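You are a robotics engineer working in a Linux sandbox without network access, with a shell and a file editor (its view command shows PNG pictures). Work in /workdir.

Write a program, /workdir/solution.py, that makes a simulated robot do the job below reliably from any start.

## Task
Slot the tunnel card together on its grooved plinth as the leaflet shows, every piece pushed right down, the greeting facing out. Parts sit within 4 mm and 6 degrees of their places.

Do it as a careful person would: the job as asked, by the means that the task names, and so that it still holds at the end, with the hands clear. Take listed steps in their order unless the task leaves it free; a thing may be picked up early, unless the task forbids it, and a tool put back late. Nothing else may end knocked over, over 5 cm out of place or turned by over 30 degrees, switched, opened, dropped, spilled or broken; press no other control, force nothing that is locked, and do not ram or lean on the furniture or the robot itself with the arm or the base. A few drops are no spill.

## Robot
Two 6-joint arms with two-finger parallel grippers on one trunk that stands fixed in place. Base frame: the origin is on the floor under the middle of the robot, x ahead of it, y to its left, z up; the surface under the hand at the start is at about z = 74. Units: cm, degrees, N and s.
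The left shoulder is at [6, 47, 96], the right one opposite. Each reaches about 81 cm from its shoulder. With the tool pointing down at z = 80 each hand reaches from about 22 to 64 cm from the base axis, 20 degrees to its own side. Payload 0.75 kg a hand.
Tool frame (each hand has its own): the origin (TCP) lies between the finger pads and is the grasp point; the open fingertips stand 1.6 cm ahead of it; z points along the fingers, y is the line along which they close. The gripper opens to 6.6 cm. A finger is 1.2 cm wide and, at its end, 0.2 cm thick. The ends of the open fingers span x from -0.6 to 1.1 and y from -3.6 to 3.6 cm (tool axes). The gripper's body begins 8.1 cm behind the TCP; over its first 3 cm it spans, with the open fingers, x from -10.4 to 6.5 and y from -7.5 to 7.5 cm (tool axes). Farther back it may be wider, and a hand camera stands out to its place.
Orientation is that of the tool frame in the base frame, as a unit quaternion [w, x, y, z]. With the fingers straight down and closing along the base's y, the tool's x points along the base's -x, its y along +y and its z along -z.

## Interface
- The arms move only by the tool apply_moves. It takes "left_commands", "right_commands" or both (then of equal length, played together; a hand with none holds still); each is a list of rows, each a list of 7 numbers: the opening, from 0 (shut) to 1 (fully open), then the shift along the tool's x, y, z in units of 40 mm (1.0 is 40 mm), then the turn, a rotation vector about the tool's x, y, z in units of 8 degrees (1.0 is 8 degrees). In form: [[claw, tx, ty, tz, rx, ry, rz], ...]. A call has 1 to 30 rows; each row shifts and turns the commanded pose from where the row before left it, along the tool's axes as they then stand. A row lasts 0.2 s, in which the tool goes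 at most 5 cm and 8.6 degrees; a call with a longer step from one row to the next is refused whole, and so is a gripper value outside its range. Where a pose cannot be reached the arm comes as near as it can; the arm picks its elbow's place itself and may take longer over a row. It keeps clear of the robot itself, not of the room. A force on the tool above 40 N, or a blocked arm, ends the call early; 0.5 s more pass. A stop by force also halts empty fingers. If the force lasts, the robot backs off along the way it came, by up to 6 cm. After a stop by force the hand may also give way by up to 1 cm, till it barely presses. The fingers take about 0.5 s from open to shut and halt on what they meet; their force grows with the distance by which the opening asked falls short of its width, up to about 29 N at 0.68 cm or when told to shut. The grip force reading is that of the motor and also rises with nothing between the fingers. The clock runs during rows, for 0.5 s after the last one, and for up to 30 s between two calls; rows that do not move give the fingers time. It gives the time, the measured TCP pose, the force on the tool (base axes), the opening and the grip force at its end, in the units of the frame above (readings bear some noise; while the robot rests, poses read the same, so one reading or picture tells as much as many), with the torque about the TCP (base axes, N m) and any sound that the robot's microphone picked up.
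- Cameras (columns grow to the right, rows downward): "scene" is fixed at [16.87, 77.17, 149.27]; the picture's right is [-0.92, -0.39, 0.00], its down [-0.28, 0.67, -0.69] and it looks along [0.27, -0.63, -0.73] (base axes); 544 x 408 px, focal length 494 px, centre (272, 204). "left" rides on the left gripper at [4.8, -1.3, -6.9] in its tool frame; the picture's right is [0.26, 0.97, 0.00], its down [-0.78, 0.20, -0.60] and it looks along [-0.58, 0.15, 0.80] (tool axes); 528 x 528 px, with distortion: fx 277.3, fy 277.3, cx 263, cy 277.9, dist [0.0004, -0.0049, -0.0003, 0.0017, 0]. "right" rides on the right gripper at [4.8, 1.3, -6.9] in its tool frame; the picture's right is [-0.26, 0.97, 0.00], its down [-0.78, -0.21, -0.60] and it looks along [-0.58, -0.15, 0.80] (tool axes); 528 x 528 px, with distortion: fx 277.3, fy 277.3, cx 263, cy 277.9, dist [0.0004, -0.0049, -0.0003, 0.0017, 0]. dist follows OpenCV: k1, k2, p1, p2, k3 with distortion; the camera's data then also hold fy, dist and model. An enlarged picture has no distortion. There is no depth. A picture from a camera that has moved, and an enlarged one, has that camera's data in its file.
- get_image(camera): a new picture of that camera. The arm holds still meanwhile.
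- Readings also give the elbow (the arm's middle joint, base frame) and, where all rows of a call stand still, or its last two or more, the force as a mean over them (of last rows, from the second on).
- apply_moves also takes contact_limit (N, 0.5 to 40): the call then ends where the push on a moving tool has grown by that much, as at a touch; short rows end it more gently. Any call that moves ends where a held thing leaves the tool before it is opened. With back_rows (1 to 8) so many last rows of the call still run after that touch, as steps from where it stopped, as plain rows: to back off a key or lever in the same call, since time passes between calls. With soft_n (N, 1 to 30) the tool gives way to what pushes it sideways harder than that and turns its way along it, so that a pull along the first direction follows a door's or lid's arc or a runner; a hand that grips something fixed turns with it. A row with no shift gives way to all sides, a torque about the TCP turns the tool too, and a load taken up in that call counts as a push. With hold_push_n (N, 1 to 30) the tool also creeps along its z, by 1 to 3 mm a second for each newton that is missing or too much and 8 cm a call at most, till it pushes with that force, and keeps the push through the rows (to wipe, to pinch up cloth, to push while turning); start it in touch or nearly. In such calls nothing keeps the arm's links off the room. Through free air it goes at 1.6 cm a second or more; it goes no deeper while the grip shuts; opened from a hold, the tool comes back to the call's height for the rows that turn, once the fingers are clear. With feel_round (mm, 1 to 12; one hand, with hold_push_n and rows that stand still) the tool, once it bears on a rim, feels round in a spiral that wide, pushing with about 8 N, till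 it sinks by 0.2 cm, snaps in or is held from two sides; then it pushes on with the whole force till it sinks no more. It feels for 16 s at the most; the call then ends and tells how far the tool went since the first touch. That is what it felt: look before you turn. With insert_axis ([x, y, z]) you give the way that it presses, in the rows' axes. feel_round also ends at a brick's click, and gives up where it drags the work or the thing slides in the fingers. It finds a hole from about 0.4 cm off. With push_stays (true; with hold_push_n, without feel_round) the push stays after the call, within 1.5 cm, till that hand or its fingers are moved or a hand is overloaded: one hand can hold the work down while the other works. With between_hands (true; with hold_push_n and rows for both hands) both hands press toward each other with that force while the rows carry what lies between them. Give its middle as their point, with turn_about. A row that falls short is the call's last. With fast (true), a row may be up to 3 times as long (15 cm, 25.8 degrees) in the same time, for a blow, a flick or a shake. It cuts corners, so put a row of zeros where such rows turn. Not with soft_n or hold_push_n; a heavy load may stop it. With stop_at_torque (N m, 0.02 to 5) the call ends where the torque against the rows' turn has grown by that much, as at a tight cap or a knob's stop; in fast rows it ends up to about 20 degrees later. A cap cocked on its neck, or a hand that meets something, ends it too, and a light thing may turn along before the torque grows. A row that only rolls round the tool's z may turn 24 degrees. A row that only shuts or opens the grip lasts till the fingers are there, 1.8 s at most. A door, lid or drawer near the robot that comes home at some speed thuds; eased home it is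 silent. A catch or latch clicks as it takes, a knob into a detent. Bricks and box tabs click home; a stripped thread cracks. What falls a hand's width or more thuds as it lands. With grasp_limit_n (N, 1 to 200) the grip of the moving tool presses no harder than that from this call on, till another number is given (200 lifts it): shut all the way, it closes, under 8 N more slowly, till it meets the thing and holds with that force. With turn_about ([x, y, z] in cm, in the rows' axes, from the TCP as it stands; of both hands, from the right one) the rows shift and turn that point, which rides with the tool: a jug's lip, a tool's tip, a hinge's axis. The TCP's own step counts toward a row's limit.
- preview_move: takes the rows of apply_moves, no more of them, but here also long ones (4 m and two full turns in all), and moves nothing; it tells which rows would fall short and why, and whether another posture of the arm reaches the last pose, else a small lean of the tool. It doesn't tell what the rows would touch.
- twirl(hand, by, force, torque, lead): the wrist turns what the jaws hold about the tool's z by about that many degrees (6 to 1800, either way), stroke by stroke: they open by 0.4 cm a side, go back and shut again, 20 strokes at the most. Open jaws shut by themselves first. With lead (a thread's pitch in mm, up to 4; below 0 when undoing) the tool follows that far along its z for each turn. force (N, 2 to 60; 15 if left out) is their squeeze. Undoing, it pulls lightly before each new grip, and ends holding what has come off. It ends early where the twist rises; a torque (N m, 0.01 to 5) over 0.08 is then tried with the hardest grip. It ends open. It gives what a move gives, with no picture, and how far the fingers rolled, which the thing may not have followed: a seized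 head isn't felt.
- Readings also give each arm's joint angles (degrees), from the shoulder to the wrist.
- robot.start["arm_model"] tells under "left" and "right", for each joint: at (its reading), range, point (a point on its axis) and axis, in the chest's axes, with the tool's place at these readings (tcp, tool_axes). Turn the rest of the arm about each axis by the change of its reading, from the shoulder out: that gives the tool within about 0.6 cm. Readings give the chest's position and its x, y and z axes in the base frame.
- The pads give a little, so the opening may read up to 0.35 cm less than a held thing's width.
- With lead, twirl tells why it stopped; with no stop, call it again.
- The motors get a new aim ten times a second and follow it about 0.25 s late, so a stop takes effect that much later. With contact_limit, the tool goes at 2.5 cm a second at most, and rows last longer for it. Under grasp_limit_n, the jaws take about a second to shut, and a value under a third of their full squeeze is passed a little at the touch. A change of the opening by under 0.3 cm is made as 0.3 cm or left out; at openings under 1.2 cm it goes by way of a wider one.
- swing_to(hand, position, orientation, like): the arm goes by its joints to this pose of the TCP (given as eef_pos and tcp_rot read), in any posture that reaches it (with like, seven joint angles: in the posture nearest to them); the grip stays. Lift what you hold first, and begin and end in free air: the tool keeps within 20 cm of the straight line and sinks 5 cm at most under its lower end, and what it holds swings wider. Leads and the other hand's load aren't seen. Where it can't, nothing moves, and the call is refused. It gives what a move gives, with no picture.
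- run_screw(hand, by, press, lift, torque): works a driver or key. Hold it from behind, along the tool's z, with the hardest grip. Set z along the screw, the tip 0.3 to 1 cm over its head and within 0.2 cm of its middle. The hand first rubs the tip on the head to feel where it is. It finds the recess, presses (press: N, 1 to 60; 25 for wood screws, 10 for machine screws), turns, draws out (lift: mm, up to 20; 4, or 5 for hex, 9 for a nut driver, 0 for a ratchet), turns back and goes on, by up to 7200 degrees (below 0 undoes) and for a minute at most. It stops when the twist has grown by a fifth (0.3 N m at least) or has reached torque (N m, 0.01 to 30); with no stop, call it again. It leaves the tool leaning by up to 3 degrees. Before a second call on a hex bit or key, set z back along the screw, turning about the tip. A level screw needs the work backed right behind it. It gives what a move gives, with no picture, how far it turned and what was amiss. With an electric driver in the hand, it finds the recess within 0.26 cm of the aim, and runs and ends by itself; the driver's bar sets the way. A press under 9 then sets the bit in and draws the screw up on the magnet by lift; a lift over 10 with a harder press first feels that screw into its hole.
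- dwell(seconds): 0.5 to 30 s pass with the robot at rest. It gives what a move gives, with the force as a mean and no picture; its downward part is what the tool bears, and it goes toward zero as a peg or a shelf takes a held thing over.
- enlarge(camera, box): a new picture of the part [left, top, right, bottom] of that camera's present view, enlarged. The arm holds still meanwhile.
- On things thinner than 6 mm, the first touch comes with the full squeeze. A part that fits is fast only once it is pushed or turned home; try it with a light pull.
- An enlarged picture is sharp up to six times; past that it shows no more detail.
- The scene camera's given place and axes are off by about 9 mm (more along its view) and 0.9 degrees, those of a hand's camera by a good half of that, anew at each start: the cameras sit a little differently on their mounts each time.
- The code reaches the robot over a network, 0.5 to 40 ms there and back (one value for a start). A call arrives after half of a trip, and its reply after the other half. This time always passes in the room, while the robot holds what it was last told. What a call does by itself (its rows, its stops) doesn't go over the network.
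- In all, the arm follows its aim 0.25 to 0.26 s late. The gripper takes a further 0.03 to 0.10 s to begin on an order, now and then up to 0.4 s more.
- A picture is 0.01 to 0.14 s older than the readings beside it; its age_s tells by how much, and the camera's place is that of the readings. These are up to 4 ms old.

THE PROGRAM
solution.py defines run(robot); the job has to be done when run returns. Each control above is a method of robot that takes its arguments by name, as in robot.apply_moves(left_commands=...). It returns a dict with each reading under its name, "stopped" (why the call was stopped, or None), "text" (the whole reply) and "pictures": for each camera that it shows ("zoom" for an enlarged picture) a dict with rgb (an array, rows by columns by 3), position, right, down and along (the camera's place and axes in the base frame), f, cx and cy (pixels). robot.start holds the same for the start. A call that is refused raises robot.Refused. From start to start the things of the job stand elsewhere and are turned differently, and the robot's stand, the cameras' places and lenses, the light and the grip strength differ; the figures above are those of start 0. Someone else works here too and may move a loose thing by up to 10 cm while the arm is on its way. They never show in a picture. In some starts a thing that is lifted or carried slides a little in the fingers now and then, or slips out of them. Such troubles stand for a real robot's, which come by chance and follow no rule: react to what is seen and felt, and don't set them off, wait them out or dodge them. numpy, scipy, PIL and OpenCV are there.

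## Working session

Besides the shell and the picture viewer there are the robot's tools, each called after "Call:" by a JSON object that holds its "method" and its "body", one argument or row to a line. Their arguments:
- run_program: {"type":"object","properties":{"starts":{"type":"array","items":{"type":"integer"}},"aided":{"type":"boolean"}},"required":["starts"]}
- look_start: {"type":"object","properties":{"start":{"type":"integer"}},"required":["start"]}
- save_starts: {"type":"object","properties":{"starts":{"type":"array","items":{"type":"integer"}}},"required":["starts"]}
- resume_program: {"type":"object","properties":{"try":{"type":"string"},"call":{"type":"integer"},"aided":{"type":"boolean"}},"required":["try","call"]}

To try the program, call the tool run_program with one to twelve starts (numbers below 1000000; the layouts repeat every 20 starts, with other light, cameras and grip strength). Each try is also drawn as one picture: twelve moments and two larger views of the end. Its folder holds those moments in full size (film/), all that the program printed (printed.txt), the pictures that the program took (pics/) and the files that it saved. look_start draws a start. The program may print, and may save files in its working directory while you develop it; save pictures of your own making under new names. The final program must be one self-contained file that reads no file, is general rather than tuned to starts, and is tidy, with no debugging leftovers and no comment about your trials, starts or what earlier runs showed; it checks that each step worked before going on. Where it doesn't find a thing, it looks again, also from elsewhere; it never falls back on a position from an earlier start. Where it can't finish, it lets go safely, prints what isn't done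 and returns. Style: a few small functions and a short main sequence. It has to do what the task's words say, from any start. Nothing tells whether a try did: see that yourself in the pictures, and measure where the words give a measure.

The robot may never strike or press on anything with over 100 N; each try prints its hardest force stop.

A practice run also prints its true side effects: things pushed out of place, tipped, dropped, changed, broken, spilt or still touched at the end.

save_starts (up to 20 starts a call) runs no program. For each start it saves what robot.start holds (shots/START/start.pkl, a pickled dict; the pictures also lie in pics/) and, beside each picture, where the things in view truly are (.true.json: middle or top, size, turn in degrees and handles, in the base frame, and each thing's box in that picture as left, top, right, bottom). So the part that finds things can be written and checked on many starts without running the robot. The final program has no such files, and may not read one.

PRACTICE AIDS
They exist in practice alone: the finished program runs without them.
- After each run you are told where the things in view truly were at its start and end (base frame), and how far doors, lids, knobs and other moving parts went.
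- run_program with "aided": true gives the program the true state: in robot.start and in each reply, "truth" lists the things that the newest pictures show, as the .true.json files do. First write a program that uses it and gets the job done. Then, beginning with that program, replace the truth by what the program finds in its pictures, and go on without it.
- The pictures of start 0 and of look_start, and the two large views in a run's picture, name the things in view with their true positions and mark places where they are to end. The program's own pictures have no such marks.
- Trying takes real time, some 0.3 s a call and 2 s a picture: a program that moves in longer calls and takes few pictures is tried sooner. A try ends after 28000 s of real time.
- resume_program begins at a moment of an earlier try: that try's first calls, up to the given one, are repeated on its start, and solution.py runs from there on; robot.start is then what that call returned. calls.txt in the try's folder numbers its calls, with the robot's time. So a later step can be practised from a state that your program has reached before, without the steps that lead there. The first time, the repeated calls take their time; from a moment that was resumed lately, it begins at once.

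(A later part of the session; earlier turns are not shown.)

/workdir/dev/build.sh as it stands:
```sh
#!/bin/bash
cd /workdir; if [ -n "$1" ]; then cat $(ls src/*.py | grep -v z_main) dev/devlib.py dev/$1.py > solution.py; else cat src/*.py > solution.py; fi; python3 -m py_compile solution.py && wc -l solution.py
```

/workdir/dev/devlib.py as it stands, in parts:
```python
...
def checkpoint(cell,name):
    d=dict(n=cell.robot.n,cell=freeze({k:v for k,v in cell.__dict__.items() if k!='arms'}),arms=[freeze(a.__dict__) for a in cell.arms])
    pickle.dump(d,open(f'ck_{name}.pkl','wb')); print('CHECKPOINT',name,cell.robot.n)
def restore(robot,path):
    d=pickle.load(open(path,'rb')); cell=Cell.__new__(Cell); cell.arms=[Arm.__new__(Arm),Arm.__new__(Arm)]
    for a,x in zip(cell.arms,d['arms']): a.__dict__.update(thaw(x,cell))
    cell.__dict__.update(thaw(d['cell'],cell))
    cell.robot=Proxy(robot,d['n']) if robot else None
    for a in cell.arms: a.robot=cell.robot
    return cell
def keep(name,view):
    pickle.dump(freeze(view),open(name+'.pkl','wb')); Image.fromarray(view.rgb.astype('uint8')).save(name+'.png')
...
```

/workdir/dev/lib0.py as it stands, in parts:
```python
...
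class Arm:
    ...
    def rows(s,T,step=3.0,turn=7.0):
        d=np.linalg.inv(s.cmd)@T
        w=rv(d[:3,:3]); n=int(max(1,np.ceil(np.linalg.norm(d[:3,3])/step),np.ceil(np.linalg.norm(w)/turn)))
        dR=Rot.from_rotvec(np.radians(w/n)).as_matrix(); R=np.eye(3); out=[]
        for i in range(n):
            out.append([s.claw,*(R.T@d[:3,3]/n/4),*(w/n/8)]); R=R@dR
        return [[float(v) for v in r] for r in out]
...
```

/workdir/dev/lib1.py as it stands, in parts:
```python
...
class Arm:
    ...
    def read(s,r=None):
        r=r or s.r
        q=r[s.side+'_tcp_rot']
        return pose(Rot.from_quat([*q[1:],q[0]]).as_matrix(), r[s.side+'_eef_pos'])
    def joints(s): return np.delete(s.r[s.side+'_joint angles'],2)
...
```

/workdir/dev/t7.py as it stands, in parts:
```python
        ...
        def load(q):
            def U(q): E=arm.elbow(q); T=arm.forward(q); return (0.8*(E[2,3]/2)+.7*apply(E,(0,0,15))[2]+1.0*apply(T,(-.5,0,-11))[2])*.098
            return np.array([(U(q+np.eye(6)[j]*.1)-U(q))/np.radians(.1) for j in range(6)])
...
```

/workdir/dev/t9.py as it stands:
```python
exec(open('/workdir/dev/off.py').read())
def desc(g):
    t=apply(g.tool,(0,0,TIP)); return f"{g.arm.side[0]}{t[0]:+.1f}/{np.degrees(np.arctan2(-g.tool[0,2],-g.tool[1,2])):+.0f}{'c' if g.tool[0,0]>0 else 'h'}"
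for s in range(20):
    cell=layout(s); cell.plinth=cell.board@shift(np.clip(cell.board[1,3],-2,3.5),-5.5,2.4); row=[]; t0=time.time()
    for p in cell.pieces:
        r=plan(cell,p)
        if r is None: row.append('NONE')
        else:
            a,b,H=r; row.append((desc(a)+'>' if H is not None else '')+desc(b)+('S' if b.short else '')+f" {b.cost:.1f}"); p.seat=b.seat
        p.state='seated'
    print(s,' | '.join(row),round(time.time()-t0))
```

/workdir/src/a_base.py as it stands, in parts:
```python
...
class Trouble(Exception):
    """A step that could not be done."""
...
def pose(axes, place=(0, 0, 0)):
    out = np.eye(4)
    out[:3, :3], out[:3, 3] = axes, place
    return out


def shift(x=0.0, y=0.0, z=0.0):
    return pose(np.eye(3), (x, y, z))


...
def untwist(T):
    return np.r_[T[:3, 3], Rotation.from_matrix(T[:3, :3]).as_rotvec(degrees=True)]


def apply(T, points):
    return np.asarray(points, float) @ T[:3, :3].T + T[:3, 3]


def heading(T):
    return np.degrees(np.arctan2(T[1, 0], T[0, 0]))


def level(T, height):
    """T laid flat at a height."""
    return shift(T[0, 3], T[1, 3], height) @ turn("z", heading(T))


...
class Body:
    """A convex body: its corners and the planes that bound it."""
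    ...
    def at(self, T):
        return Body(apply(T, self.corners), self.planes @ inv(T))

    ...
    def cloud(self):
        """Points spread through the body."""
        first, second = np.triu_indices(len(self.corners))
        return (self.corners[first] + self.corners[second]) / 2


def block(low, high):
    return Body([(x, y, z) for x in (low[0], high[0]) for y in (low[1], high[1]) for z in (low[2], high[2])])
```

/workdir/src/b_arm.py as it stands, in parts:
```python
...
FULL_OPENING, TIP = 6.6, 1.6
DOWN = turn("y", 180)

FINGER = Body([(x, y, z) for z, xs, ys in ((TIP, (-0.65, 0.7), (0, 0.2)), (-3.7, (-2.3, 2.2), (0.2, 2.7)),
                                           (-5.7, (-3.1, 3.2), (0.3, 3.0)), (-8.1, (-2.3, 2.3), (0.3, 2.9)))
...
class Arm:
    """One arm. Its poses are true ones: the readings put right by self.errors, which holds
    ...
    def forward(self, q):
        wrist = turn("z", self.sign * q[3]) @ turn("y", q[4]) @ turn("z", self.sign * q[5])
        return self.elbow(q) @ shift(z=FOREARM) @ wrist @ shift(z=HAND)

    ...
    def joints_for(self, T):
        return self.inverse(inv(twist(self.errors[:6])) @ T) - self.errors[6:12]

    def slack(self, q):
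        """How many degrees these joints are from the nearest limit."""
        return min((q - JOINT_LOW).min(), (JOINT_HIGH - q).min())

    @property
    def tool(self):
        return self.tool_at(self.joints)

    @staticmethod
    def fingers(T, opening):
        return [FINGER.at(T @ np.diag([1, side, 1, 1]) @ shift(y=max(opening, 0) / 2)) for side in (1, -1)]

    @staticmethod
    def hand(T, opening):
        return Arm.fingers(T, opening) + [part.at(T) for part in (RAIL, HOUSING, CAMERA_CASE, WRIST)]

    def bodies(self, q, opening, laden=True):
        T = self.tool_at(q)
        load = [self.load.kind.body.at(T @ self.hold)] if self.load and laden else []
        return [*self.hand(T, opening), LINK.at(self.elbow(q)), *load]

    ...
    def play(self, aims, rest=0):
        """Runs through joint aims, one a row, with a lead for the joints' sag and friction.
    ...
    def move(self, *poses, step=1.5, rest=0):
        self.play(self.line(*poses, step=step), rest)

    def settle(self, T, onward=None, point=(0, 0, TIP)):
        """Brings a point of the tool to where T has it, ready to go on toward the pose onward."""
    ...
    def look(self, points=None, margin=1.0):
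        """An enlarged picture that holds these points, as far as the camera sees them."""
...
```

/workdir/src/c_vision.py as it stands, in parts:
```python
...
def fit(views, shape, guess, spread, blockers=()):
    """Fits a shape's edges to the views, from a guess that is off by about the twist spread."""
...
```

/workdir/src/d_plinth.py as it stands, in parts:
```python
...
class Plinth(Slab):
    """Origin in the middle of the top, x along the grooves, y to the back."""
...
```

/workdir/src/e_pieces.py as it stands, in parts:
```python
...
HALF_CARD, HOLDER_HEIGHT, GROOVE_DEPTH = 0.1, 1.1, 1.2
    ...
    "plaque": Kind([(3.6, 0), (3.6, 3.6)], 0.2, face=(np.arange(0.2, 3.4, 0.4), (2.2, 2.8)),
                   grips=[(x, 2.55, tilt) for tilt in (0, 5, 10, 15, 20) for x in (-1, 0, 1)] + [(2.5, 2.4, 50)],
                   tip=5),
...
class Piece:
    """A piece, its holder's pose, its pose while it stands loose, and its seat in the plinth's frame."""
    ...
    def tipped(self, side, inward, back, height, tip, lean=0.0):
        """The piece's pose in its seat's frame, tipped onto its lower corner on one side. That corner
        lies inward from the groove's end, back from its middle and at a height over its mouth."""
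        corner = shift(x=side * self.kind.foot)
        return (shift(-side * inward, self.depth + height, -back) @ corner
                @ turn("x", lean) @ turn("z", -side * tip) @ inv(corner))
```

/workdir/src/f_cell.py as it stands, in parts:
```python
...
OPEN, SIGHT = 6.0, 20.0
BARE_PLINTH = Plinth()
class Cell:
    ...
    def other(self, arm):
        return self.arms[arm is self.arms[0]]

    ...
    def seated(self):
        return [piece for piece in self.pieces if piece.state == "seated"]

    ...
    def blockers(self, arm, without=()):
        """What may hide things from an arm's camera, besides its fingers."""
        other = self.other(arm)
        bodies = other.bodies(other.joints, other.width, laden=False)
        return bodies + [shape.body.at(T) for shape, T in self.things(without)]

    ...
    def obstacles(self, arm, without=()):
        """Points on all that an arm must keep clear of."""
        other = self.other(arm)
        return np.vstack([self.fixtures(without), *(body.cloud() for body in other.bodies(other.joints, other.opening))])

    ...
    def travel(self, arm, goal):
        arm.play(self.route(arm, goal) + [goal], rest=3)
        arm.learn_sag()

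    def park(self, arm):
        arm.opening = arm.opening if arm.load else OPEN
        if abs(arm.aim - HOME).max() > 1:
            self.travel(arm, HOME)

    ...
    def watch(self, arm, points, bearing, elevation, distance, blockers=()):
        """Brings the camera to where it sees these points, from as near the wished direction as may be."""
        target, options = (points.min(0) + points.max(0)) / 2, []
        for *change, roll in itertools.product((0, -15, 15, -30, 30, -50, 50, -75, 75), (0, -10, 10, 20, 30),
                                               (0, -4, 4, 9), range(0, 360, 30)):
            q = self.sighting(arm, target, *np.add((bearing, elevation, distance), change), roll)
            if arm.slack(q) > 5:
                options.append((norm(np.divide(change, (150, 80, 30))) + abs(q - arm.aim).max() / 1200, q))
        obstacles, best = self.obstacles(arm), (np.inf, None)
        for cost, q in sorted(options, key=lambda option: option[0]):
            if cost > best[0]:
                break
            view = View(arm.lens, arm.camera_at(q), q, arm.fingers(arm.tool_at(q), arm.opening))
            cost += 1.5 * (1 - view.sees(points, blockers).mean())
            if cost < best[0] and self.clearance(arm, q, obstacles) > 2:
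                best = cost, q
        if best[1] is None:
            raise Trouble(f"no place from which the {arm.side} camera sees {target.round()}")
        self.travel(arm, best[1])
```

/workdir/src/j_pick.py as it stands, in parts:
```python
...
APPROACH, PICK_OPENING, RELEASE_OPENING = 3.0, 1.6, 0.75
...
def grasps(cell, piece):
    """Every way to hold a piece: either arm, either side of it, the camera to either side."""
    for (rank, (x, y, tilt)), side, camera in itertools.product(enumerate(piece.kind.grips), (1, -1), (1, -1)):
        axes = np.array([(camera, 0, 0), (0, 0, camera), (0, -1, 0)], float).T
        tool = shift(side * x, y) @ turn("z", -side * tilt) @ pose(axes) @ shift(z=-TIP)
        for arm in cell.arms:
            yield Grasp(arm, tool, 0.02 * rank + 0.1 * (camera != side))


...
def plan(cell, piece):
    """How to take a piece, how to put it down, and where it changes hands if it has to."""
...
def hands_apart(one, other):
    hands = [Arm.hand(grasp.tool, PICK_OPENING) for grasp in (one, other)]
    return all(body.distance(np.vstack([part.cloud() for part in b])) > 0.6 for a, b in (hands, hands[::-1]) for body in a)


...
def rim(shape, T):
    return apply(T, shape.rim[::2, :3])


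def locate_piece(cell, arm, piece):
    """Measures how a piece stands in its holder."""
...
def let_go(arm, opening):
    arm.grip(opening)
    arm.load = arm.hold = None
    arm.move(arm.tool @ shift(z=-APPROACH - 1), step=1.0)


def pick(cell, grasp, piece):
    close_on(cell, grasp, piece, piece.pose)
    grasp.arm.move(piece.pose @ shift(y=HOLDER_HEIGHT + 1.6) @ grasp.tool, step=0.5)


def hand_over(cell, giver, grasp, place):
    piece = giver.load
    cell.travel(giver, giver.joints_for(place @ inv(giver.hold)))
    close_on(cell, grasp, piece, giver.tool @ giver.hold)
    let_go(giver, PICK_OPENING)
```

View /workdir/pics/a.png

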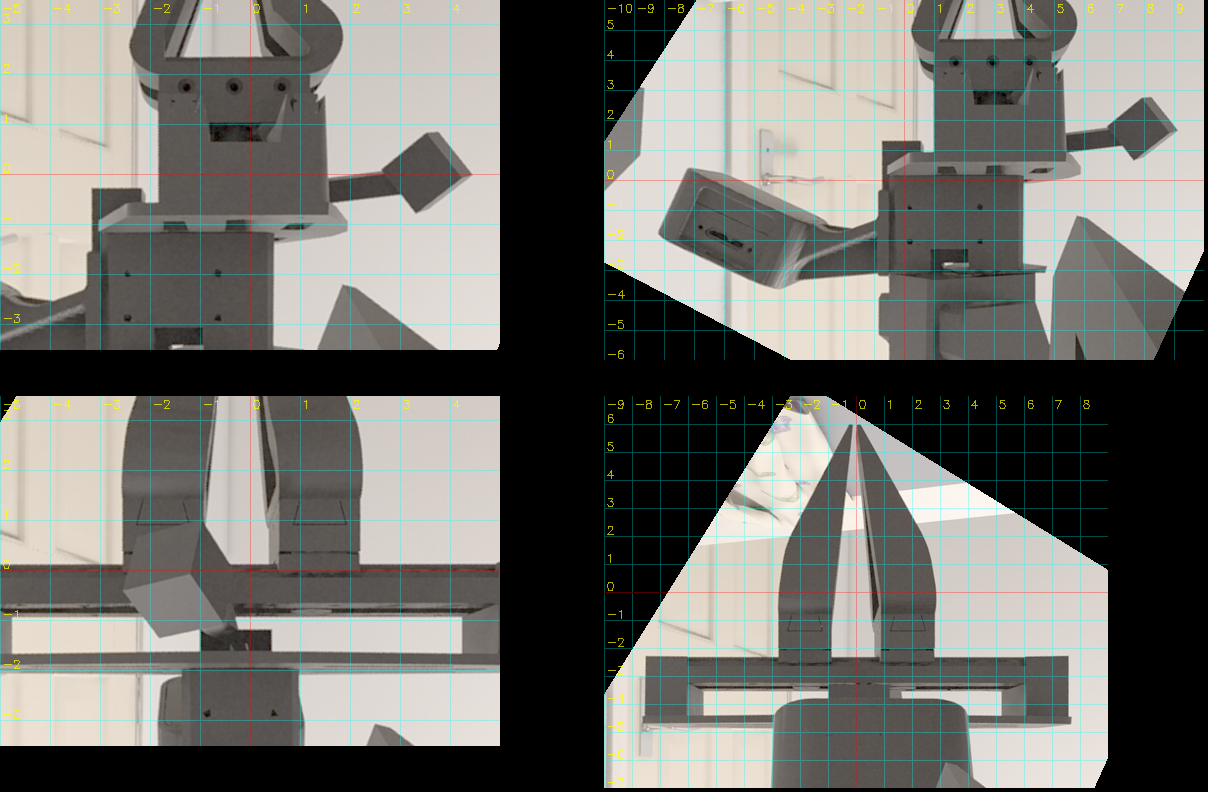

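```bash
cd /workdir && python3 - <<'EOF'
s=open('src/b_arm.py').read()
old=s[s.index("FINGER = "):s.index("LINK = ")]
new='''FINGER = Body([(x, y, z) for z, half, ys in ((TIP, 0.65, (0, 0.2)), (-3.7, 2.3, (0.2, 2.5)),
                                             (-5.4, 2.9, (0.3, 2.8)), (-7.3, 2.3, (0.3, 2.8)))
               for x in (-half, half) for y in ys])
RAIL = Body([(x, y, z) for x, z in ((-1.8, -7.3), (1.8, -7.3), (2.1, -9.9), (-3, -9.9)) for y in (-7.5, 7.5)])
HOUSING = Body([(x, y, z) for x, z in ((-2.5, -8.6), (-10.4, -9.5), (-11.3, -11.8), (-7.2, -13.7), (-2.5, -13.2))
                for y in (-2.3, 2.3)])
CAMERA_CASE = block((2.0, -1.2, -9.4), (6.4, 1.2, -7.0))
WRIST = block((-3.7, -3.5, -23.0), (3.0, 3.5, -9.9))
'''
s=s.replace(old,new)
s=s.replace('''    @staticmethod
    def hand(T, opening):
        return Arm.fingers(T, opening) + [part.at(T) for part in (RAIL, HOUSING, CAMERA_CASE, WRIST)]
''','''    def hand(self, T, opening):
        return [*self.fingers(T, opening), RAIL.at(T), HOUSING.at(T), WRIST.at(T),
                CAMERA_CASE.at(T @ shift(y=1.4 * self.sign))]
''')
open('src/b_arm.py','w').write(s)
s=open('src/j_pick.py').read()
s=s.replace("Arm.hand(grasp.tool","grasp.arm.hand(grasp.tool").replace("0.02 * rank","0.04 * rank")
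open('src/j_pick.py','w').write(s)
s=open('src/e_pieces.py').read()
s=s.replace("[(x, 2.55, tilt) for tilt in (0, 5, 10, 15, 20) for x in (-1, 0, 1)] + [(2.5, 2.4, 50)]","[(x, 2.65, tilt) for tilt in (0, 5, 10, 15) for x in (-1, 1)] + [(2.6, 2.4, 45), (2.6, 2.4, 58)]")
open('src/e_pieces.py','w').write(s)
EOF
python3 dev/t9.py | cut -d'|' -f1-3,6-
```

```text
0 l-5.1/-45h 0.0 | r+5.1/+45c 0.3 | l-5.1/-45h 0.3 | l-0.6/+10c 0.5 | l-0.6/+10c 0.5 | l-0.9/-45h 0.2 | r+0.9/+55c 0.1 | r-1.0/+10cS 1.3 5
1 l-5.1/-45h 0.0 | r+5.1/+45c 0.3 | l-5.1/-45h 0.3 | l+0.6/-10h 0.5 | l-0.6/+10c 0.5 | l-0.9/-45h 0.3 | r+0.9/+55c 0.1 | r+1.0/-0h 0.6 5
2 l-5.1/-45h 0.0 | r+5.1/+45c 0.3 | l-5.1/-45h 0.3 | l+0.6/-10h 0.5 | l-0.6/+10c 0.5 | l-0.9/-45h 0.3 | r+0.9/+55c 0.1 | r+1.0/-0h 0.6 5
3 l-5.1/-45h 0.0 | l-5.1/-45h 0.3 | l-5.1/-45h 0.3 | l-0.6/+10c 0.5 | l-0.6/+10c 0.5 | l-0.9/-45h 0.3 | r+0.9/+55c 0.1 | l+1.0/-0h 0.7 5
4 l-5.1/-45h 0.0 | r+5.1/+45c 0.3 | l-5.1/-45h 0.3 | l-0.6/+10c 0.5 | l+0.6/-30hS 0.8 | r+0.9/+45c>l-0.9/-55h 0.1 | r+0.9/+55c 0.1 | r+1.0/-0h 0.6 4
5 l-5.1/-45h 0.0 | r+5.1/+45c 0.3 | l-5.1/-45h 0.3 | l-0.6/+10c 0.5 | l+0.6/-20h 0.5 | r+0.9/+45c>l-0.9/-55h 0.1 | r+0.9/+55c 0.1 | r+1.0/-0h 0.6 5
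6 l-5.1/-45h 0.0 | r+5.1/+45c 0.3 | l-5.1/-45h 0.3 | l-0.6/+10c 0.5 | l-0.6/+10c 0.5 | l-0.9/-45h 0.2 | r+0.9/+55c 0.1 | r+1.0/-0h 0.7 5
7 l-5.1/-45h 0.0 | l-5.1/-45h 0.3 | l-5.1/-45h 0.3 | l-0.6/+10c 0.5 | l-0.6/+10c 0.5 | l-0.9/-45h 0.2 | r+0.9/+55c 0.1 | l+1.0/-5h 0.9 5
8 l-5.1/-45h 0.0 | r+5.1/+45c 0.3 | l-5.1/-45h 0.3 | l+0.6/-10h 0.5 | l+0.6/-10h 0.5 | l-0.9/-45h 0.2 | r+0.9/+55c 0.1 | r+1.0/-0h 0.9 5
9 l-5.1/-45h 0.0 | r+5.1/+45c 0.3 | l-5.1/-45h 0.3 | l-0.6/+10c 0.5 | l-0.6/+20c 0.5 | r+0.9/+45c>l-0.9/-55c 0.2 | r+0.9/+55h 0.2 | r+1.0/-0h 0.6 5
10 l-5.1/-45h 0.0 | l-5.1/-45h 0.3 | l-5.1/-45h 0.3 | l-0.6/+10c 0.5 | l-0.6/+10c 0.5 | l-0.9/-45h 0.2 | r+0.9/+55c 0.1 | l+1.0/-5h 0.8 5
11 l-5.1/-45h 0.0 | r+5.1/+45c 0.3 | l-5.1/-45h 0.3 | l-0.6/+10c 0.5 | l-0.6/+10c 0.5 | l-0.9/-45h 0.3 | r+0.9/+55c 0.1 | r+2.6/+58c>l-1.0/+5c 0.7 6
12 l-5.1/-45h 0.0 | r+5.1/+45c 0.3 | l-5.1/-45h 0.3 | l-0.6/+10c 0.5 | l+0.6/-10h 0.5 | l-0.9/-45h 0.2 | r+0.9/+55c 0.2 | r+1.0/-0h 0.8 5
13 l-5.1/-45h 0.0 | r+5.1/+45c 0.3 | l-5.1/-45h 0.3 | l-0.6/+10c 0.5 | l+0.6/-40hS 0.8 | r+0.9/+45c>l-0.9/-55h 0.1 | r+0.9/+55c 0.1 | r+1.0/-0h 0.6 4
14 l-5.1/-45h 0.0 | r+5.1/+45c 0.3 | l-5.1/-45h 0.3 | l-0.6/+10c 0.5 | l+0.6/-20h 0.5 | r+0.9/+45c>l-0.9/-55c 0.2 | r+0.9/+55h 0.2 | r+1.0/-0h 0.6 5
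15 l-5.1/-45h 0.0 | r+5.1/+45c 0.3 | l-5.1/-45h 0.3 | l-0.6/+10c 0.5 | l-0.6/+10c 0.5 | l-0.9/-45h 0.2 | r+0.9/+55c 0.1 | r-1.0/+15cS 1.6 6
16 l-5.1/-45h 0.0 | r+5.1/+45c 0.3 | l-5.1/-45h 0.3 | l-0.6/+10c 0.5 | l+0.6/-30hS 0.8 | r+0.9/+45c>l-0.9/-55h 0.1 | r+0.9/+55c 0.1 | r+1.0/-0h 0.6 5
17 l-5.1/-45h 0.0 | r+5.1/+45c 0.3 | l-5.1/-45h 0.3 | l-0.6/+10c 0.5 | l+0.6/-20h 0.5 | r+0.9/+45c>l-0.9/-55h 0.1 | r+0.9/+55c 0.1 | r+1.0/-0h 0.6 5
18 l-5.1/-45h 0.0 | r+5.1/+45c 0.3 | l-5.1/-45h 0.3 | l-0.6/+10c 0.5 | l+0.6/-10h 0.5 | r+0.9/+45c>l-0.9/-55h 0.1 | r+0.9/+55c 0.1 | r+1.0/-0h 1.0 4
19 l-5.1/-45h 0.0 | r+5.1/+45c 0.3 | l-5.1/-45h 0.3 | l-0.6/+10c 0.5 | l-0.6/+10c 0.5 | l-0.9/-45h 0.2 | r+0.9/+55c 0.1 | r-1.0/+15cS 1.6 7
```

```bash
cd /workdir && cat > src/k_insert.py <<'EOF'


# ---------------------------------------------------------------- seating a piece

def check_held(arm):
    if arm.width < HALF_CARD / 2:
        raise Trouble(f"the {arm.load.name} is not in the fingers")


def refit_plinth(cell, view, blockers=()):
    """Measures the plinth in a view; tells whether it is seen about where it was."""
    shape = Plinth([piece.groove for piece in cell.seated()])
    found = fit([view], shape, cell.plinth, (0.4, 0.4, 0.1, 0.2, 0.2, 1.5), blockers)
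    print('P', round(found.least, 2), end=' ')
    if found.least > 0.4:
        cell.plinth = level(found.pose, found.pose[2, 3])
    return found.least > 0.4


def seat_view(cell, watcher, piece, T):
    """The watcher's picture of the plinth and of a piece that has about the pose T."""
    view = watcher.look(np.vstack([rim(piece.kind, T), rim(BARE_PLINTH, cell.plinth)]))
    view.blockers += cell.blockers(watcher, ["plinth", piece.name])
    if not refit_plinth(cell, view, [piece.kind.body.at(T)]):
        raise Trouble("the plinth is not where it was")
    return view


def measure(cell, arm):
    """Measures how the piece lies in the fingers; gives its pose in its seat's frame."""
    piece = arm.load
    arm.play([arm.aim], rest=1)
    check_held(arm)
    views = [arm.look(), seat_view(cell, cell.other(arm), piece, arm.tool @ arm.hold)]
    views[0].blockers += cell.blockers(arm, ["plinth"])
    for size in (1, 3):
        found = fit(views, piece.kind, arm.tool @ arm.hold, (0.25 * size, 0.25 * size, 0.15, 1, 1, 2 * size),
                    [BARE_PLINTH.body.at(cell.plinth)])
        print('C', round(found.share, 2), round(found.least, 2), untwist(inv(arm.tool @ arm.hold) @ found.pose)[[0, 1, 2, 5]], end=' ')
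        if found.share > 0.45:
            arm.hold = inv(arm.tool) @ found.pose
            print('at', untwist(inv(cell.plinth @ piece.seat) @ found.pose))
            return inv(cell.plinth @ piece.seat) @ found.pose
    raise Trouble(f"the {piece.name} is not seen in the fingers")


def feet(piece, T):
    """Where a piece's two lower corners are from their places, for its pose T in its seat's frame."""
    corners = np.array([(-piece.kind.foot, 0, 0), (piece.kind.foot, 0, 0)])
    return apply(T, corners) - corners


def bring(cell, put):
    """Sets the other camera to watch the seat and brings the piece over it."""
    arm, watcher, piece = put.arm, cell.other(put.arm), put.arm.load
    over = piece.seat @ piece.tipped(put.side, 0.4, 0.2, 1.2, piece.kind.tip)
    outline = np.vstack([rim(piece.kind, cell.plinth @ over), rim(BARE_PLINTH, cell.plinth)])
    coming = arm.bodies(arm.joints_for(cell.plinth @ over @ inv(arm.hold)), 0, laden=False)
    bearing = heading(cell.plinth) + 90 + watcher.sign * (10 if piece.kind.tip else 50)
    watcher.opening = OPEN
    cell.watch(watcher, outline, bearing, 35, 30, coming)
    seat_view(cell, watcher, piece, arm.tool @ arm.hold)
    T = cell.plinth @ over @ inv(arm.hold)
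    cell.travel(arm, arm.joints_for(T @ shift(z=-1.5)))
    arm.move(T, step=0.8)
    measure(cell, arm)


def catch_groove(cell, put, way, press):
    """Draws one corner lightly over the plinth, toward the front (way 1) or the back, till it drops
    into the groove; then slides it to the groove's end."""
    arm, piece, side = put.arm, put.arm.load, put.side
    corner = (side * piece.kind.foot, 0, 0)

    def tool(inward, back, height, lean=2.0):
        return cell.plinth @ piece.seat @ piece.tipped(side, inward, back * way, height, piece.kind.tip,
                                                       lean * way) @ inv(arm.hold)

    def height():
        return apply(inv(cell.plinth @ piece.seat) @ arm.tool @ arm.hold, corner)[1] - piece.depth

    arm.settle(tool(0.4, 0.2, 0.3), tool(0.4, 0, -0.5), apply(arm.hold, corner))
    arm.move(tool(0.4, 0.2, -press), step=0.2)
    top = np.clip(height(), -0.04, 0.08)
    for back in np.arange(0.05, -0.8, -0.12):
        if height() < top - 0.07:
            break
        arm.move(tool(0.4, back, -press - 0.05), step=0.06)
    print('sweep', round(back, 2), round(top, 2), round(height(), 2), end=' ')
    arm.move(tool(0.4, 0, -0.5, 0), step=0.15)
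    print(round(height(), 2))
    if height() < -0.12:
        arm.move(tool(-0.1, 0, -0.5, 0), step=0.15)
        if apply(measure(cell, arm), corner)[1] < piece.depth - 0.12:
            return True
    arm.move(tool(0.4, 0, 1.0), step=0.4)
    measure(cell, arm)
    return False


def slot_in(cell, put):
    """Catches the groove with one corner, lowers the other one into it and pushes the piece down."""
    arm, piece, tip = put.arm, put.arm.load, put.arm.load.kind.tip
    if not any(catch_groove(cell, put, way, press) for way, press in ((1, 0.25), (-1, 0.3), (1, 0.45))):
        raise Trouble(f"the {piece.name} does not find its groove")
    for inward in (-0.1, -0.25, -0.4):
        arm.move(*(cell.plinth @ piece.seat @ piece.tipped(put.side, inward, 0, -0.5, angle) @ inv(arm.hold)
                   for angle in np.linspace(tip * 0.75, 0, 4)), step=0.15)
        if feet(piece, measure(cell, arm))[:, 1].max() < piece.depth - 0.15:
            break
    else:
        raise Trouble(f"the {piece.name} rides on the end of its groove")
    arm.move(cell.plinth @ piece.seat @ shift(y=put.short or -0.4) @ inv(arm.hold), step=0.2)


def lower_strip(cell, put):
    """Lowers a strip into the notches, and circles it a little where it catches."""
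    arm, piece = put.arm, put.arm.load

    def tool(height, radius=0.0, angle=0.0):
        return cell.plinth @ piece.seat @ shift(radius * np.cos(angle), height, radius * np.sin(angle)) @ inv(arm.hold)

    arm.settle(tool(piece.depth + 0.2), tool(0))
    for height in np.linspace(piece.depth - 0.4, put.short or -0.4, 5):
        arm.move(tool(height), step=0.15)
        for radius in (0.25, 0.45, 0.6):
            at = untwist(inv(cell.plinth @ piece.seat) @ arm.tool @ arm.hold)
            print(round(height, 2), at[:3], arm.force[2])
            if at[1] < max(height, 0) + 0.25:
                break
            arm.move(*(tool(height, radius, angle) for angle in np.arange(0, 7, 0.8)), tool(height), step=0.12)
    if feet(piece, measure(cell, arm))[:, 1].max() > put.short + 0.3:
        raise Trouble(f"the {piece.name} does not go down")


def inspect(cell, watcher, piece):
    """Looks how a piece stands at its seat and notes it as seated if it is right down in its place."""
    view = seat_view(cell, watcher, piece, cell.plinth @ piece.seat)
    found = fit([view], piece.kind, cell.plinth @ piece.seat, (0.1, 0.3, 0.05, 1.5, 0.3, 1.5),
                [BARE_PLINTH.body.at(cell.plinth)])
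    off = feet(piece, inv(cell.plinth @ piece.seat) @ found.pose)
    print('inspect', round(found.share, 2), off.ravel())
    piece.pose = found.pose
    if found.share < 0.4 or abs(off).max() > 0.2:
        raise Trouble(f"the {piece.name} is not right down in its place")
    piece.state = "seated"


def put_in(cell, piece):
    """Takes a piece from where it is, seats it and checks it."""
    planned = plan(cell, piece)
    if planned is None:
        raise Trouble(f"no way to seat the {piece.name}")
    take, put, place = planned
    print('\n==', piece.name, take.arm.side, put.arm.side, round(put.cost, 2), put.side, put.short, cell.robot.n)
    if piece.state == "loose":
        cell.park(cell.other(take.arm))
        take.arm.opening = OPEN
        locate_piece(cell, take.arm, piece)
        pick(cell, take, piece)
    if place is not None:
        hand_over(cell, take.arm, put, place)
    piece.seat = put.seat
    bring(cell, put)
    (slot_in if piece.kind.tip else lower_strip)(cell, put)
    let_go(put.arm, RELEASE_OPENING)
    piece.state, piece.pose = "loose", cell.plinth @ piece.seat
    inspect(cell, cell.other(put.arm), piece)
EOF
python3 - <<'EOF'
s=open('/workdir/src/f_cell.py').read()
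s=s.replace("obstacles, best = self.obstacles(arm), (np.inf, None)","obstacles, best = np.vstack([self.obstacles(arm), *(body.cloud() for body in blockers)]), (np.inf, None)")
open('/workdir/src/f_cell.py','w').write(s)
EOF
cat > dev/x8.py <<'EOF'
def run(robot):
    cell=restore(robot,'/workdir/runs/021_start9/ck_five.pkl')
    cell.pieces[5:]=[Piece(p.name,p.holder) for p in cell.pieces[5:]]
    for p in cell.pieces[5:]:
        try: put_in(cell,p)
        finally: keep(p.name[:4],[a for a in cell.arms if a.opening==OPEN][0].look())
        checkpoint(cell,p.name[:4])
EOF
dev/build.sh x8
```

```text
1364 solution.py
```

Call:
{"method": "resume_program", "body": {
  "try": "021_start9",
  "call": 260
}}

```text
start 9: the program crashed; ended at 861 s after 164 calls; force stops 0; side effects: none; picture: runs/024_start9/film.png
truly, at the start (base frame, cm): grooved plinth middle [38.0, 2.9, 76.3], turned -90.0 degrees; yellow back panel middle [47.0, 34.8, 80.7], turned -90.0 degrees; purple frame middle [37.3, -28.9, 80.7], turned -90.0 degrees; green frame middle [27.7, 34.7, 80.7], turned -90.0 degrees; pink frame middle [46.8, -28.8, 80.7], turned -90.0 degrees; white frame middle [37.2, 34.7, 80.7], turned -90.0 degrees; slotted strip middle [42.0, 19.7, 76.8], turned -90.0 degrees; slotted strip middle [32.5, 19.7, 76.8], turned -90.0 degrees; orange card butterfly middle [28.1, -26.1, 78.1], turned -90.0 degrees; blue card butterfly middle [28.0, -14.1, 78.1], turned -90.0 degrees; greeting plaque middle [40.0, -13.9, 76.9], turned -90.0 degrees; grey project board middle [37.0, 2.9, 75.1], turned -90.0 degrees; tunnel card leaflet middle [65.1, 3.2, 87.3], turned -85.0 degrees
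truly, at the end (base frame, cm): grooved plinth middle [31.4, 0.7, 76.3], turned -92.0 degrees; yellow back panel middle [37.2, 0.5, 81.9], turned -93.0 degrees; purple frame middle [35.2, 0.6, 81.9], turned -93.0 degrees; green frame middle [33.2, 0.7, 81.9], turned -93.0 degrees; pink frame middle [31.2, 0.7, 81.9], turned -92.0 degrees; white frame middle [29.2, 0.8, 81.9], turned -92.0 degrees; slotted strip middle [33.0, -4.5, 87.3], turned -2.0 degrees; slotted strip middle [33.5, 5.8, 87.3], turned -2.0 degrees; orange card butterfly middle [27.5, 6.2, 79.3], turned -93.0 degrees; blue card butterfly middle [28.0, -14.1, 78.1], turned -90.0 degrees; greeting plaque middle [40.0, -13.9, 76.9], turned -90.0 degrees; grey project board middle [37.0, 2.9, 75.1], turned -90.0 degrees
P 0.77 P 0.87 C 0.66 0.47 [ 0.05  0.04 -0.02 -0.13] at [ 0.07  2.98 -0.27  0.59  0.36 -0.11]
1.5 [-0.    1.74  0.01] 3.8
1.02 [0.03 1.21 0.02] 5.0
0.55 [0.02 0.7  0.02] 5.1
0.08 [-0.    0.2  -0.05] 4.2
-0.4 [ 0.08  0.02 -0.01] 12.2
P 0.87 C 0.72 0.39 [-0.03 -0.01 -0.01  0.13] at [ 0.17 -0.   -0.08 -0.06  0.01  0.17]
P 0.87 inspect 0.56 [ 0.01  0.03 -0.    0.01  0.   -0.02]
CHECKPOINT left 294

== right strip left left 0.54 0 0 294
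right strip 0.95 0.97
closed [-0.04  0.04 -0.09 -0.18  0.16 -0.01] 0.13
P 0.76 P 0.78 C 0.67 0.39 [ 0.21 -0.03  0.02  0.24] at [ 0.63  3.38 -0.52 -0.16  1.81  1.76]
1.5 [ 0.09  1.62 -0.08] 2.5
1.02 [ 0.26  1.43 -0.08] 2.1
1.02 [0.06 1.49 0.04] -2.9
1.02 [0.08 1.37 0.02] 1.0
0.55 [ 0.05  0.64 -0.02] 2.8
0.08 [0.06 0.41 0.01] 3.0
0.08 [0.   0.59 0.1 ] -1.5
0.08 [-0.02  0.31  0.04] 0.8
-0.4 [ 0.19 -0.05  0.06] 10.9
P 0.84 C 0.84 0.59 [-0.07  0.03 -0.01 -0.55] at [ 0.03 -0.    0.03  0.07  0.12  0.03]
P 0.84 inspect 0.86 [ 0.05 -0.03  0.03  0.05 -0.   -0.02]
CHECKPOINT righ 341

== orange butterfly right left 0.09 -1 0 341
orange butterfly 0.87 0.55
closed [ 0.03 -0.1   0.09  0.03 -0.13  0.46] 0.11
closed [ 0.03 -0.03  0.08 -0.17  0.23  0.11] 0.1
P 0.86 P 0.8 C 0.6 0.36 [0.19 0.26 0.02 0.11] at [ 0.65  2.77  0.11 -0.72 -0.32 10.18]
sweep -0.79 0.03 -0.01 -0.37
P 0.59 C 0.62 0.4 [-0.01  0.01 -0.02 -0.08] at [ 0.02  0.88 -0.03  0.42 -0.19  9.95]
P 0.57 C 0.6 0.25 [-0.01 -0.01 -0.   -0.15] at [-0.07  0.59 -0.04  0.4   1.35 -0.44]
P 0.58 inspect 0.6 [0.01 0.08 0.01 0.01 0.07 0.01]
CHECKPOINT oran 400

== blue butterfly right right 0.17 1 0 400
blue butterfly 0.86 0.49
blue butterfly 0.88 0.46
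blue butterfly 0.88 0.53
closed [   3.7    -8.31   -3.85   45.11  -26.16 -101.8 ] 0.0
P 0.86 Traceback (most recent call last):
  File "<frozen runpy>", line 203, in _run_module_as_main
  File "<frozen runpy>", line 88, in _run_code
  File "solution.py", line 1362, in run
    try: put_in(cell,p)
         ~~~~~~^^^^^^^^
  File "solution.py", line 1300, in put_in
    bring(cell, put)
    ~~~~~^^^^^^^^^^^
  File "solution.py", line 1202, in bring
    measure(cell, arm)
    ~~~~~~~^^^^^^^^^^^
  File "solution.py", line 1169, in measure
    check_held(arm)
    ~~~~~~~~~~^^^^^
  File "solution.py", line 1143, in check_held
    raise Trouble(f"the {arm.load.name} is not in the fingers")
<run_path>.Trouble: the blue butterfly is not in the fingers
```

```bash
cd /workdir && tail -28 runs/024_start9/calls.txt | cut -c1-220; ls runs/024_start9/film; head -5 runs/024_start9/printed.txt
```

```text
397 807.8 s apply_moves
398 809.4 s apply_moves
399 809.4 s enlarge
400 809.6 s enlarge
401 816.8 s apply_moves
402 820.8 s apply_moves
403 825.3 s apply_moves
404 825.3 s enlarge
405 829.1 s apply_moves
406 829.2 s enlarge
407 834.2 s apply_moves
408 834.3 s enlarge
409 836.7 s apply_moves
410 839.5 s apply_moves
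411 840.2 s apply_moves
412 841.8 s apply_moves
413 843.3 s apply_moves
414 844.9 s apply_moves
415 846.5 s apply_moves
416 848.0 s apply_moves
417 849.0 s apply_moves
418 850.7 s apply_moves
419 856.2 s apply_moves
420 856.3 s enlarge
421 859.4 s apply_moves
422 860.1 s apply_moves
423 861.1 s apply_moves
424 861.1 s enlarge
00_529s.png
01_560s.png
02_590s.png
03_622s.png
04_655s.png
05_692s.png
06_692s.png
07_729s.png
08_768s.png
09_809s.png
10_856s.png
11_861s.png

== left strip left left 0.45 0 0 260
left strip 0.94 0.78
closed [-0.07 -0.    0.11 -0.2  -0.13 -0.02] 0.13
P 0.77 P 0.87 C 0.66 0.47 [ 0.05  0.04 -0.02 -0.13] at [ 0.07  2.98 -0.27  0.59  0.36 -0.11]
```

View /workdir/runs/024_start9/film.png

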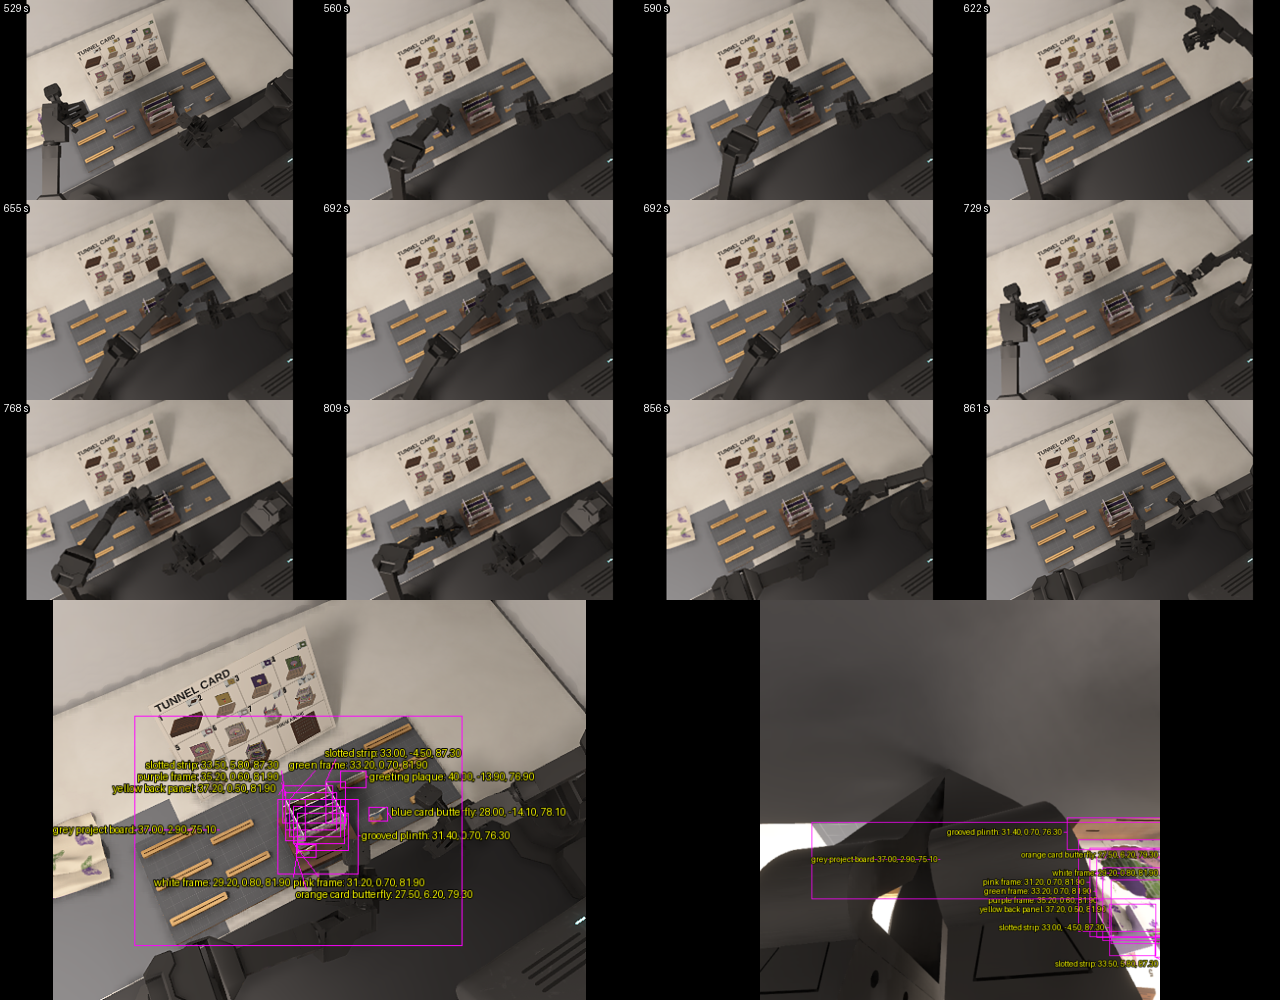

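```bash
cd /workdir && cat > dev/x8.py <<'EOF'
def run(robot):
    cell=restore(robot,'/workdir/runs/024_start9/ck_oran.pkl')
    old=Arm.play
    def play(s,aims,rest=0):
        old(s,aims,rest); print(s.side,len(aims),s.aim.round(),s.joints.round(),s.reply[s.side+'_joint angles'])
        if abs(s.aim-s.joints).max()>5: print(s.reply['text'][:600]); print(np.array(aims).round()); raise Trouble
    Arm.play=play
    put_in(cell,cell.pieces[8])
EOF
dev/build.sh x8
```

```text
1365 solution.py
```

Call:
{"method": "resume_program", "body": {
  "try": "024_start9",
  "call": 400
}}

```text
start 9: the program crashed; ended at 830 s after 6 calls; force stops 0; side effects: none; picture: runs/025_start9/film.png
truly, at the start (base frame, cm): grooved plinth middle [38.0, 2.9, 76.3], turned -90.0 degrees; yellow back panel middle [47.0, 34.8, 80.7], turned -90.0 degrees; purple frame middle [37.3, -28.9, 80.7], turned -90.0 degrees; green frame middle [27.7, 34.7, 80.7], turned -90.0 degrees; pink frame middle [46.8, -28.8, 80.7], turned -90.0 degrees; white frame middle [37.2, 34.7, 80.7], turned -90.0 degrees; slotted strip middle [42.0, 19.7, 76.8], turned -90.0 degrees; slotted strip middle [32.5, 19.7, 76.8], turned -90.0 degrees; orange card butterfly middle [28.1, -26.1, 78.1], turned -90.0 degrees; blue card butterfly middle [28.0, -14.1, 78.1], turned -90.0 degrees; greeting plaque middle [40.0, -13.9, 76.9], turned -90.0 degrees; grey project board middle [37.0, 2.9, 75.1], turned -90.0 degrees; tunnel card leaflet middle [65.1, 3.2, 87.3], turned -85.0 degrees
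truly, at the end (base frame, cm): grooved plinth middle [31.4, 0.7, 76.3], turned -92.0 degrees; yellow back panel middle [37.2, 0.5, 81.9], turned -93.0 degrees; purple frame middle [35.2, 0.6, 81.9], turned -93.0 degrees; green frame middle [33.2, 0.7, 81.9], turned -93.0 degrees; pink frame middle [31.2, 0.7, 81.9], turned -92.0 degrees; white frame middle [29.2, 0.8, 81.9], turned -92.0 degrees; slotted strip middle [33.0, -4.5, 87.3], turned -2.0 degrees; slotted strip middle [33.5, 5.8, 87.3], turned -2.0 degrees; orange card butterfly middle [27.5, 6.2, 79.3], turned -93.0 degrees; blue card butterfly middle [28.0, -14.1, 78.1], turned -90.0 degrees; greeting plaque middle [40.0, -13.9, 76.9], turned -90.0 degrees; grey project board middle [37.0, 2.9, 75.1], turned -90.0 degrees
ut
[[ 85.   6. 121. -36.  61.  19.]
 [ 84.   6. 122. -32.  60.  20.]
 [ 82.   6. 123. -28.  60.  21.]
 [ 80.   6. 123. -24.  59.  22.]
 [ 78.   6. 124. -20.  59.  22.]
 [ 76.   6. 125. -16.  58.  23.]
 [ 75.   6. 125. -12.  58.  24.]
 [ 73.   6. 126.  -8.  57.  24.]
 [ 71.   6. 126.  -5.  57.  25.]
 [ 69.   6. 127.  -1.  57.  26.]
 [ 67.   6. 128.   3.  56.  26.]
 [ 66.   6. 128.   7.  56.  27.]
 [ 64.   6. 129.  11.  55.  28.]
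 [ 62.   6. 130.  15.  55.  28.]
 [ 60.   6. 130.  19.  54.  29.]
 [ 59.   6. 131.  23.  54.  30.]
 [ 57.   6. 131.  27.  54.  30.]
 [ 55.   6. 132.  31.  53.  31.]
 [ 53.   6. 133.  35.  53.  32.]
 [ 51.   6. 133.  39.  52.  32.]
 [ 50.   6. 134.  43.  52.  33.]
 [ 48.   6. 135.  47.  51.  34.]
 [ 46.   6. 135.  51.  51.  34.]
 [ 44.   6. 136.  55.  50.  35.]
 [ 42.   6. 136.  59.  50.  36.]
 [ 41.   6. 137.  63.  50.  36.]
 [ 39.   6. 138.  67.  49.  37.]
 [ 37.   6. 138.  70.  49.  38.]
 [ 35.   6. 139.  74.  48.  38.]
 [ 33.   6. 140.  78.  48.  39.]
 [ 32.   6. 140.  82.  47.  40.]
 [ 30.   6. 141.  86.  47.  41.]
 [ 28.   6. 141.  90.  47.  41.]
 [ 28.   9. 142.  93.  47.  37.]
 [ 28.  11. 142.  95.  47.  34.]
 [ 28.  14. 142.  98.  48.  30.]
 [ 28.  17. 142. 100.  48.  26.]
 [ 28.  19. 142. 103.  48.  23.]
 [ 28.  19. 142. 103.  48.  23.]]
Traceback (most recent call last):
  File "solution.py", line 1365, in run
    put_in(cell,cell.pieces[8])
    ~~~~~~^^^^^^^^^^^^^^^^^^^^^
  File "solution.py", line 1296, in put_in
    pick(cell, take, piece)
    ~~~~^^^^^^^^^^^^^^^^^^^
  File "solution.py", line 1128, in pick
    close_on(cell, grasp, piece, piece.pose)
    ~~~~~~~~^^^^^^^^^^^^^^^^^^^^^^^^^^^^^^^^
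  File "solution.py", line 1112, in close_on
    cell.travel(arm, arm.joints_for(T @ grasp.tool @ shift(z=-APPROACH)))
    ~~~~~~~~~~~^^^^^^^^^^^^^^^^^^^^^^^^^^^^^^^^^^^^^^^^^^^^^^^^^^^^^^^^^^
  File "solution.py", line 663, in travel
    arm.play(self.route(arm, goal) + [goal], rest=3)
    ~~~~~~~~^^^^^^^^^^^^^^^^^^^^^^^^^^^^^^^^^^^^^^^^
  File "solution.py", line 1363, in play
    if abs(s.aim-s.joints).max()>5: print(s.reply['text'][:600]); print(np.array(aims).round()); raise Trouble
                                                                                                 ^^^^^^^^^^^^^
<run_path>.Trouble
```

```bash
cd /workdir && head -c 1800 runs/025_start9/printed.txt; python3 -c "
import pickle
s=pickle.load(open('shots/9/start.pkl','rb')); print(s['arm_model']['right']['range'])"
```

```text
== blue butterfly right right 0.17 1 0 400
left 44 [ 25. -15.  95.   0.  95.  25.] [ 23. -16.  95.   0.  94.  24.] [22.5, -16.1, 0.0, 95.5, 0.0, 94.2, 24.2]
right 14 [ 87.   6. 121. -40.  61.  19.] [ 87.   7. 121. -40.  61.  18.] [87.0, 6.6, 0.0, 120.5, -40.1, 61.5, 18.3]
blue butterfly 0.87 0.53
right 39 [ 28.  19. 142. 103.  48.  23.] [ 61.   9. 123.  20.  55.  34.] [60.8, 9.2, 0.0, 123.4, 19.7, 55.4, 33.6]
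time: 830.2
left_eef_pos: [32.9, 35.79, 112.18]
left_tcp_rot: [0.053, -0.014, 0.998, -0.023]
left_wrist_force: [0.7, -0.4, 0.4]
left_moment: [0.03, 0.03, 0.01]
left_width: 5.97
left_finger_force: 0.0
left_joint angles: [22.6, -16.2, 0.0, 95.5, 0.0, 94.1, 24.2]
left_elbow: [3.61, 48.0, 126.49]
right_eef_pos: [16.1, -17.54, 85.26]
right_tcp_rot: [-0.145, -0.127, 0.98, 0.04]
right_wrist_force: [-4.6, -7.1, 2.6]
right_moment: [-0.23, 0.18, 0.03]
right_width: 1.63
right_finger_force: 0.1
right_joint angles: [60.8, 9.2, 0.0, 123.4, 19.7, 55.4, 33.6]
right_elbow: [11.19, -37.7, 124.69]
right hand out
[[ 85.   6. 121. -36.  61.  19.]
 [ 84.   6. 122. -32.  60.  20.]
 [ 82.   6. 123. -28.  60.  21.]
 [ 80.   6. 123. -24.  59.  22.]
 [ 78.   6. 124. -20.  59.  22.]
 [ 76.   6. 125. -16.  58.  23.]
 [ 75.   6. 125. -12.  58.  24.]
 [ 73.   6. 126.  -8.  57.  24.]
 [ 71.   6. 126.  -5.  57.  25.]
 [ 69.   6. 127.  -1.  57.  26.]
 [ 67.   6. 128.   3.  56.  26.]
 [ 66.   6. 128.   7.  56.  27.]
 [ 64.   6. 129.  11.  55.  28.]
 [ 62.   6. 130.  15.  55.  28.]
 [ 60.   6. 130.  19.  54.  29.]
 [ 59.   6. 131.  23.  54.  30.]
 [ 57.   6. 131.  27.  54.  30.]
 [ 55.   6. 132.  31.  53.  31.]
 [ 53.   6. 133.  35.  53.  32.]
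 [ 51.   6. 133.  39.  52.  32.]
 [ 50.   6. 134.  43.  52.  33.]
 [ 48.   6. 135.  47.  51.  34.]
 [ 46.   6. 135.  51.  51.  34.]
 [ 44.   6. 136.  55.  50.[[-175.0, 175.0], [-104.0, 70.0], [0.0, 0.0], [2.0, 178.0], [-175.0, 175.0], [-105.0, 126.0], [-175.0, 175.0]]
```

```bash
cd /workdir && cat > dev/x8.py <<'EOF'
def run(robot):
    cell=restore(robot,'/workdir/runs/024_start9/ck_oran.pkl')
    arm=cell.arms[1]; cell.park(cell.arms[0]); cell.park(arm)
    for x,y in ((0,-10),(8,-10),(14,-10),(18,-10),(21,-10),(24,-10),(14,-25),(18,-25),(21,-25),(20,-32),(14,0),(-8,-10)):
        last=arm.forward(arm.command); rows=[]
        poses=[shift(x,y,100)@DOWN]+[shift(x,y,z)@DOWN for z in range(98,70,-1)]
        for T in poses:
            way,last=untwist(inv(last)@T),T; rows.append([1,*(way[:3]/4).tolist(),*(way[3:]/8).tolist()])
        r=robot.preview_move(right_commands=rows); print(x,y,r['text'][:330 if x==0 else 150].replace('\n',' '))
EOF
dev/build.sh x8
```

```text
1366 solution.py
```

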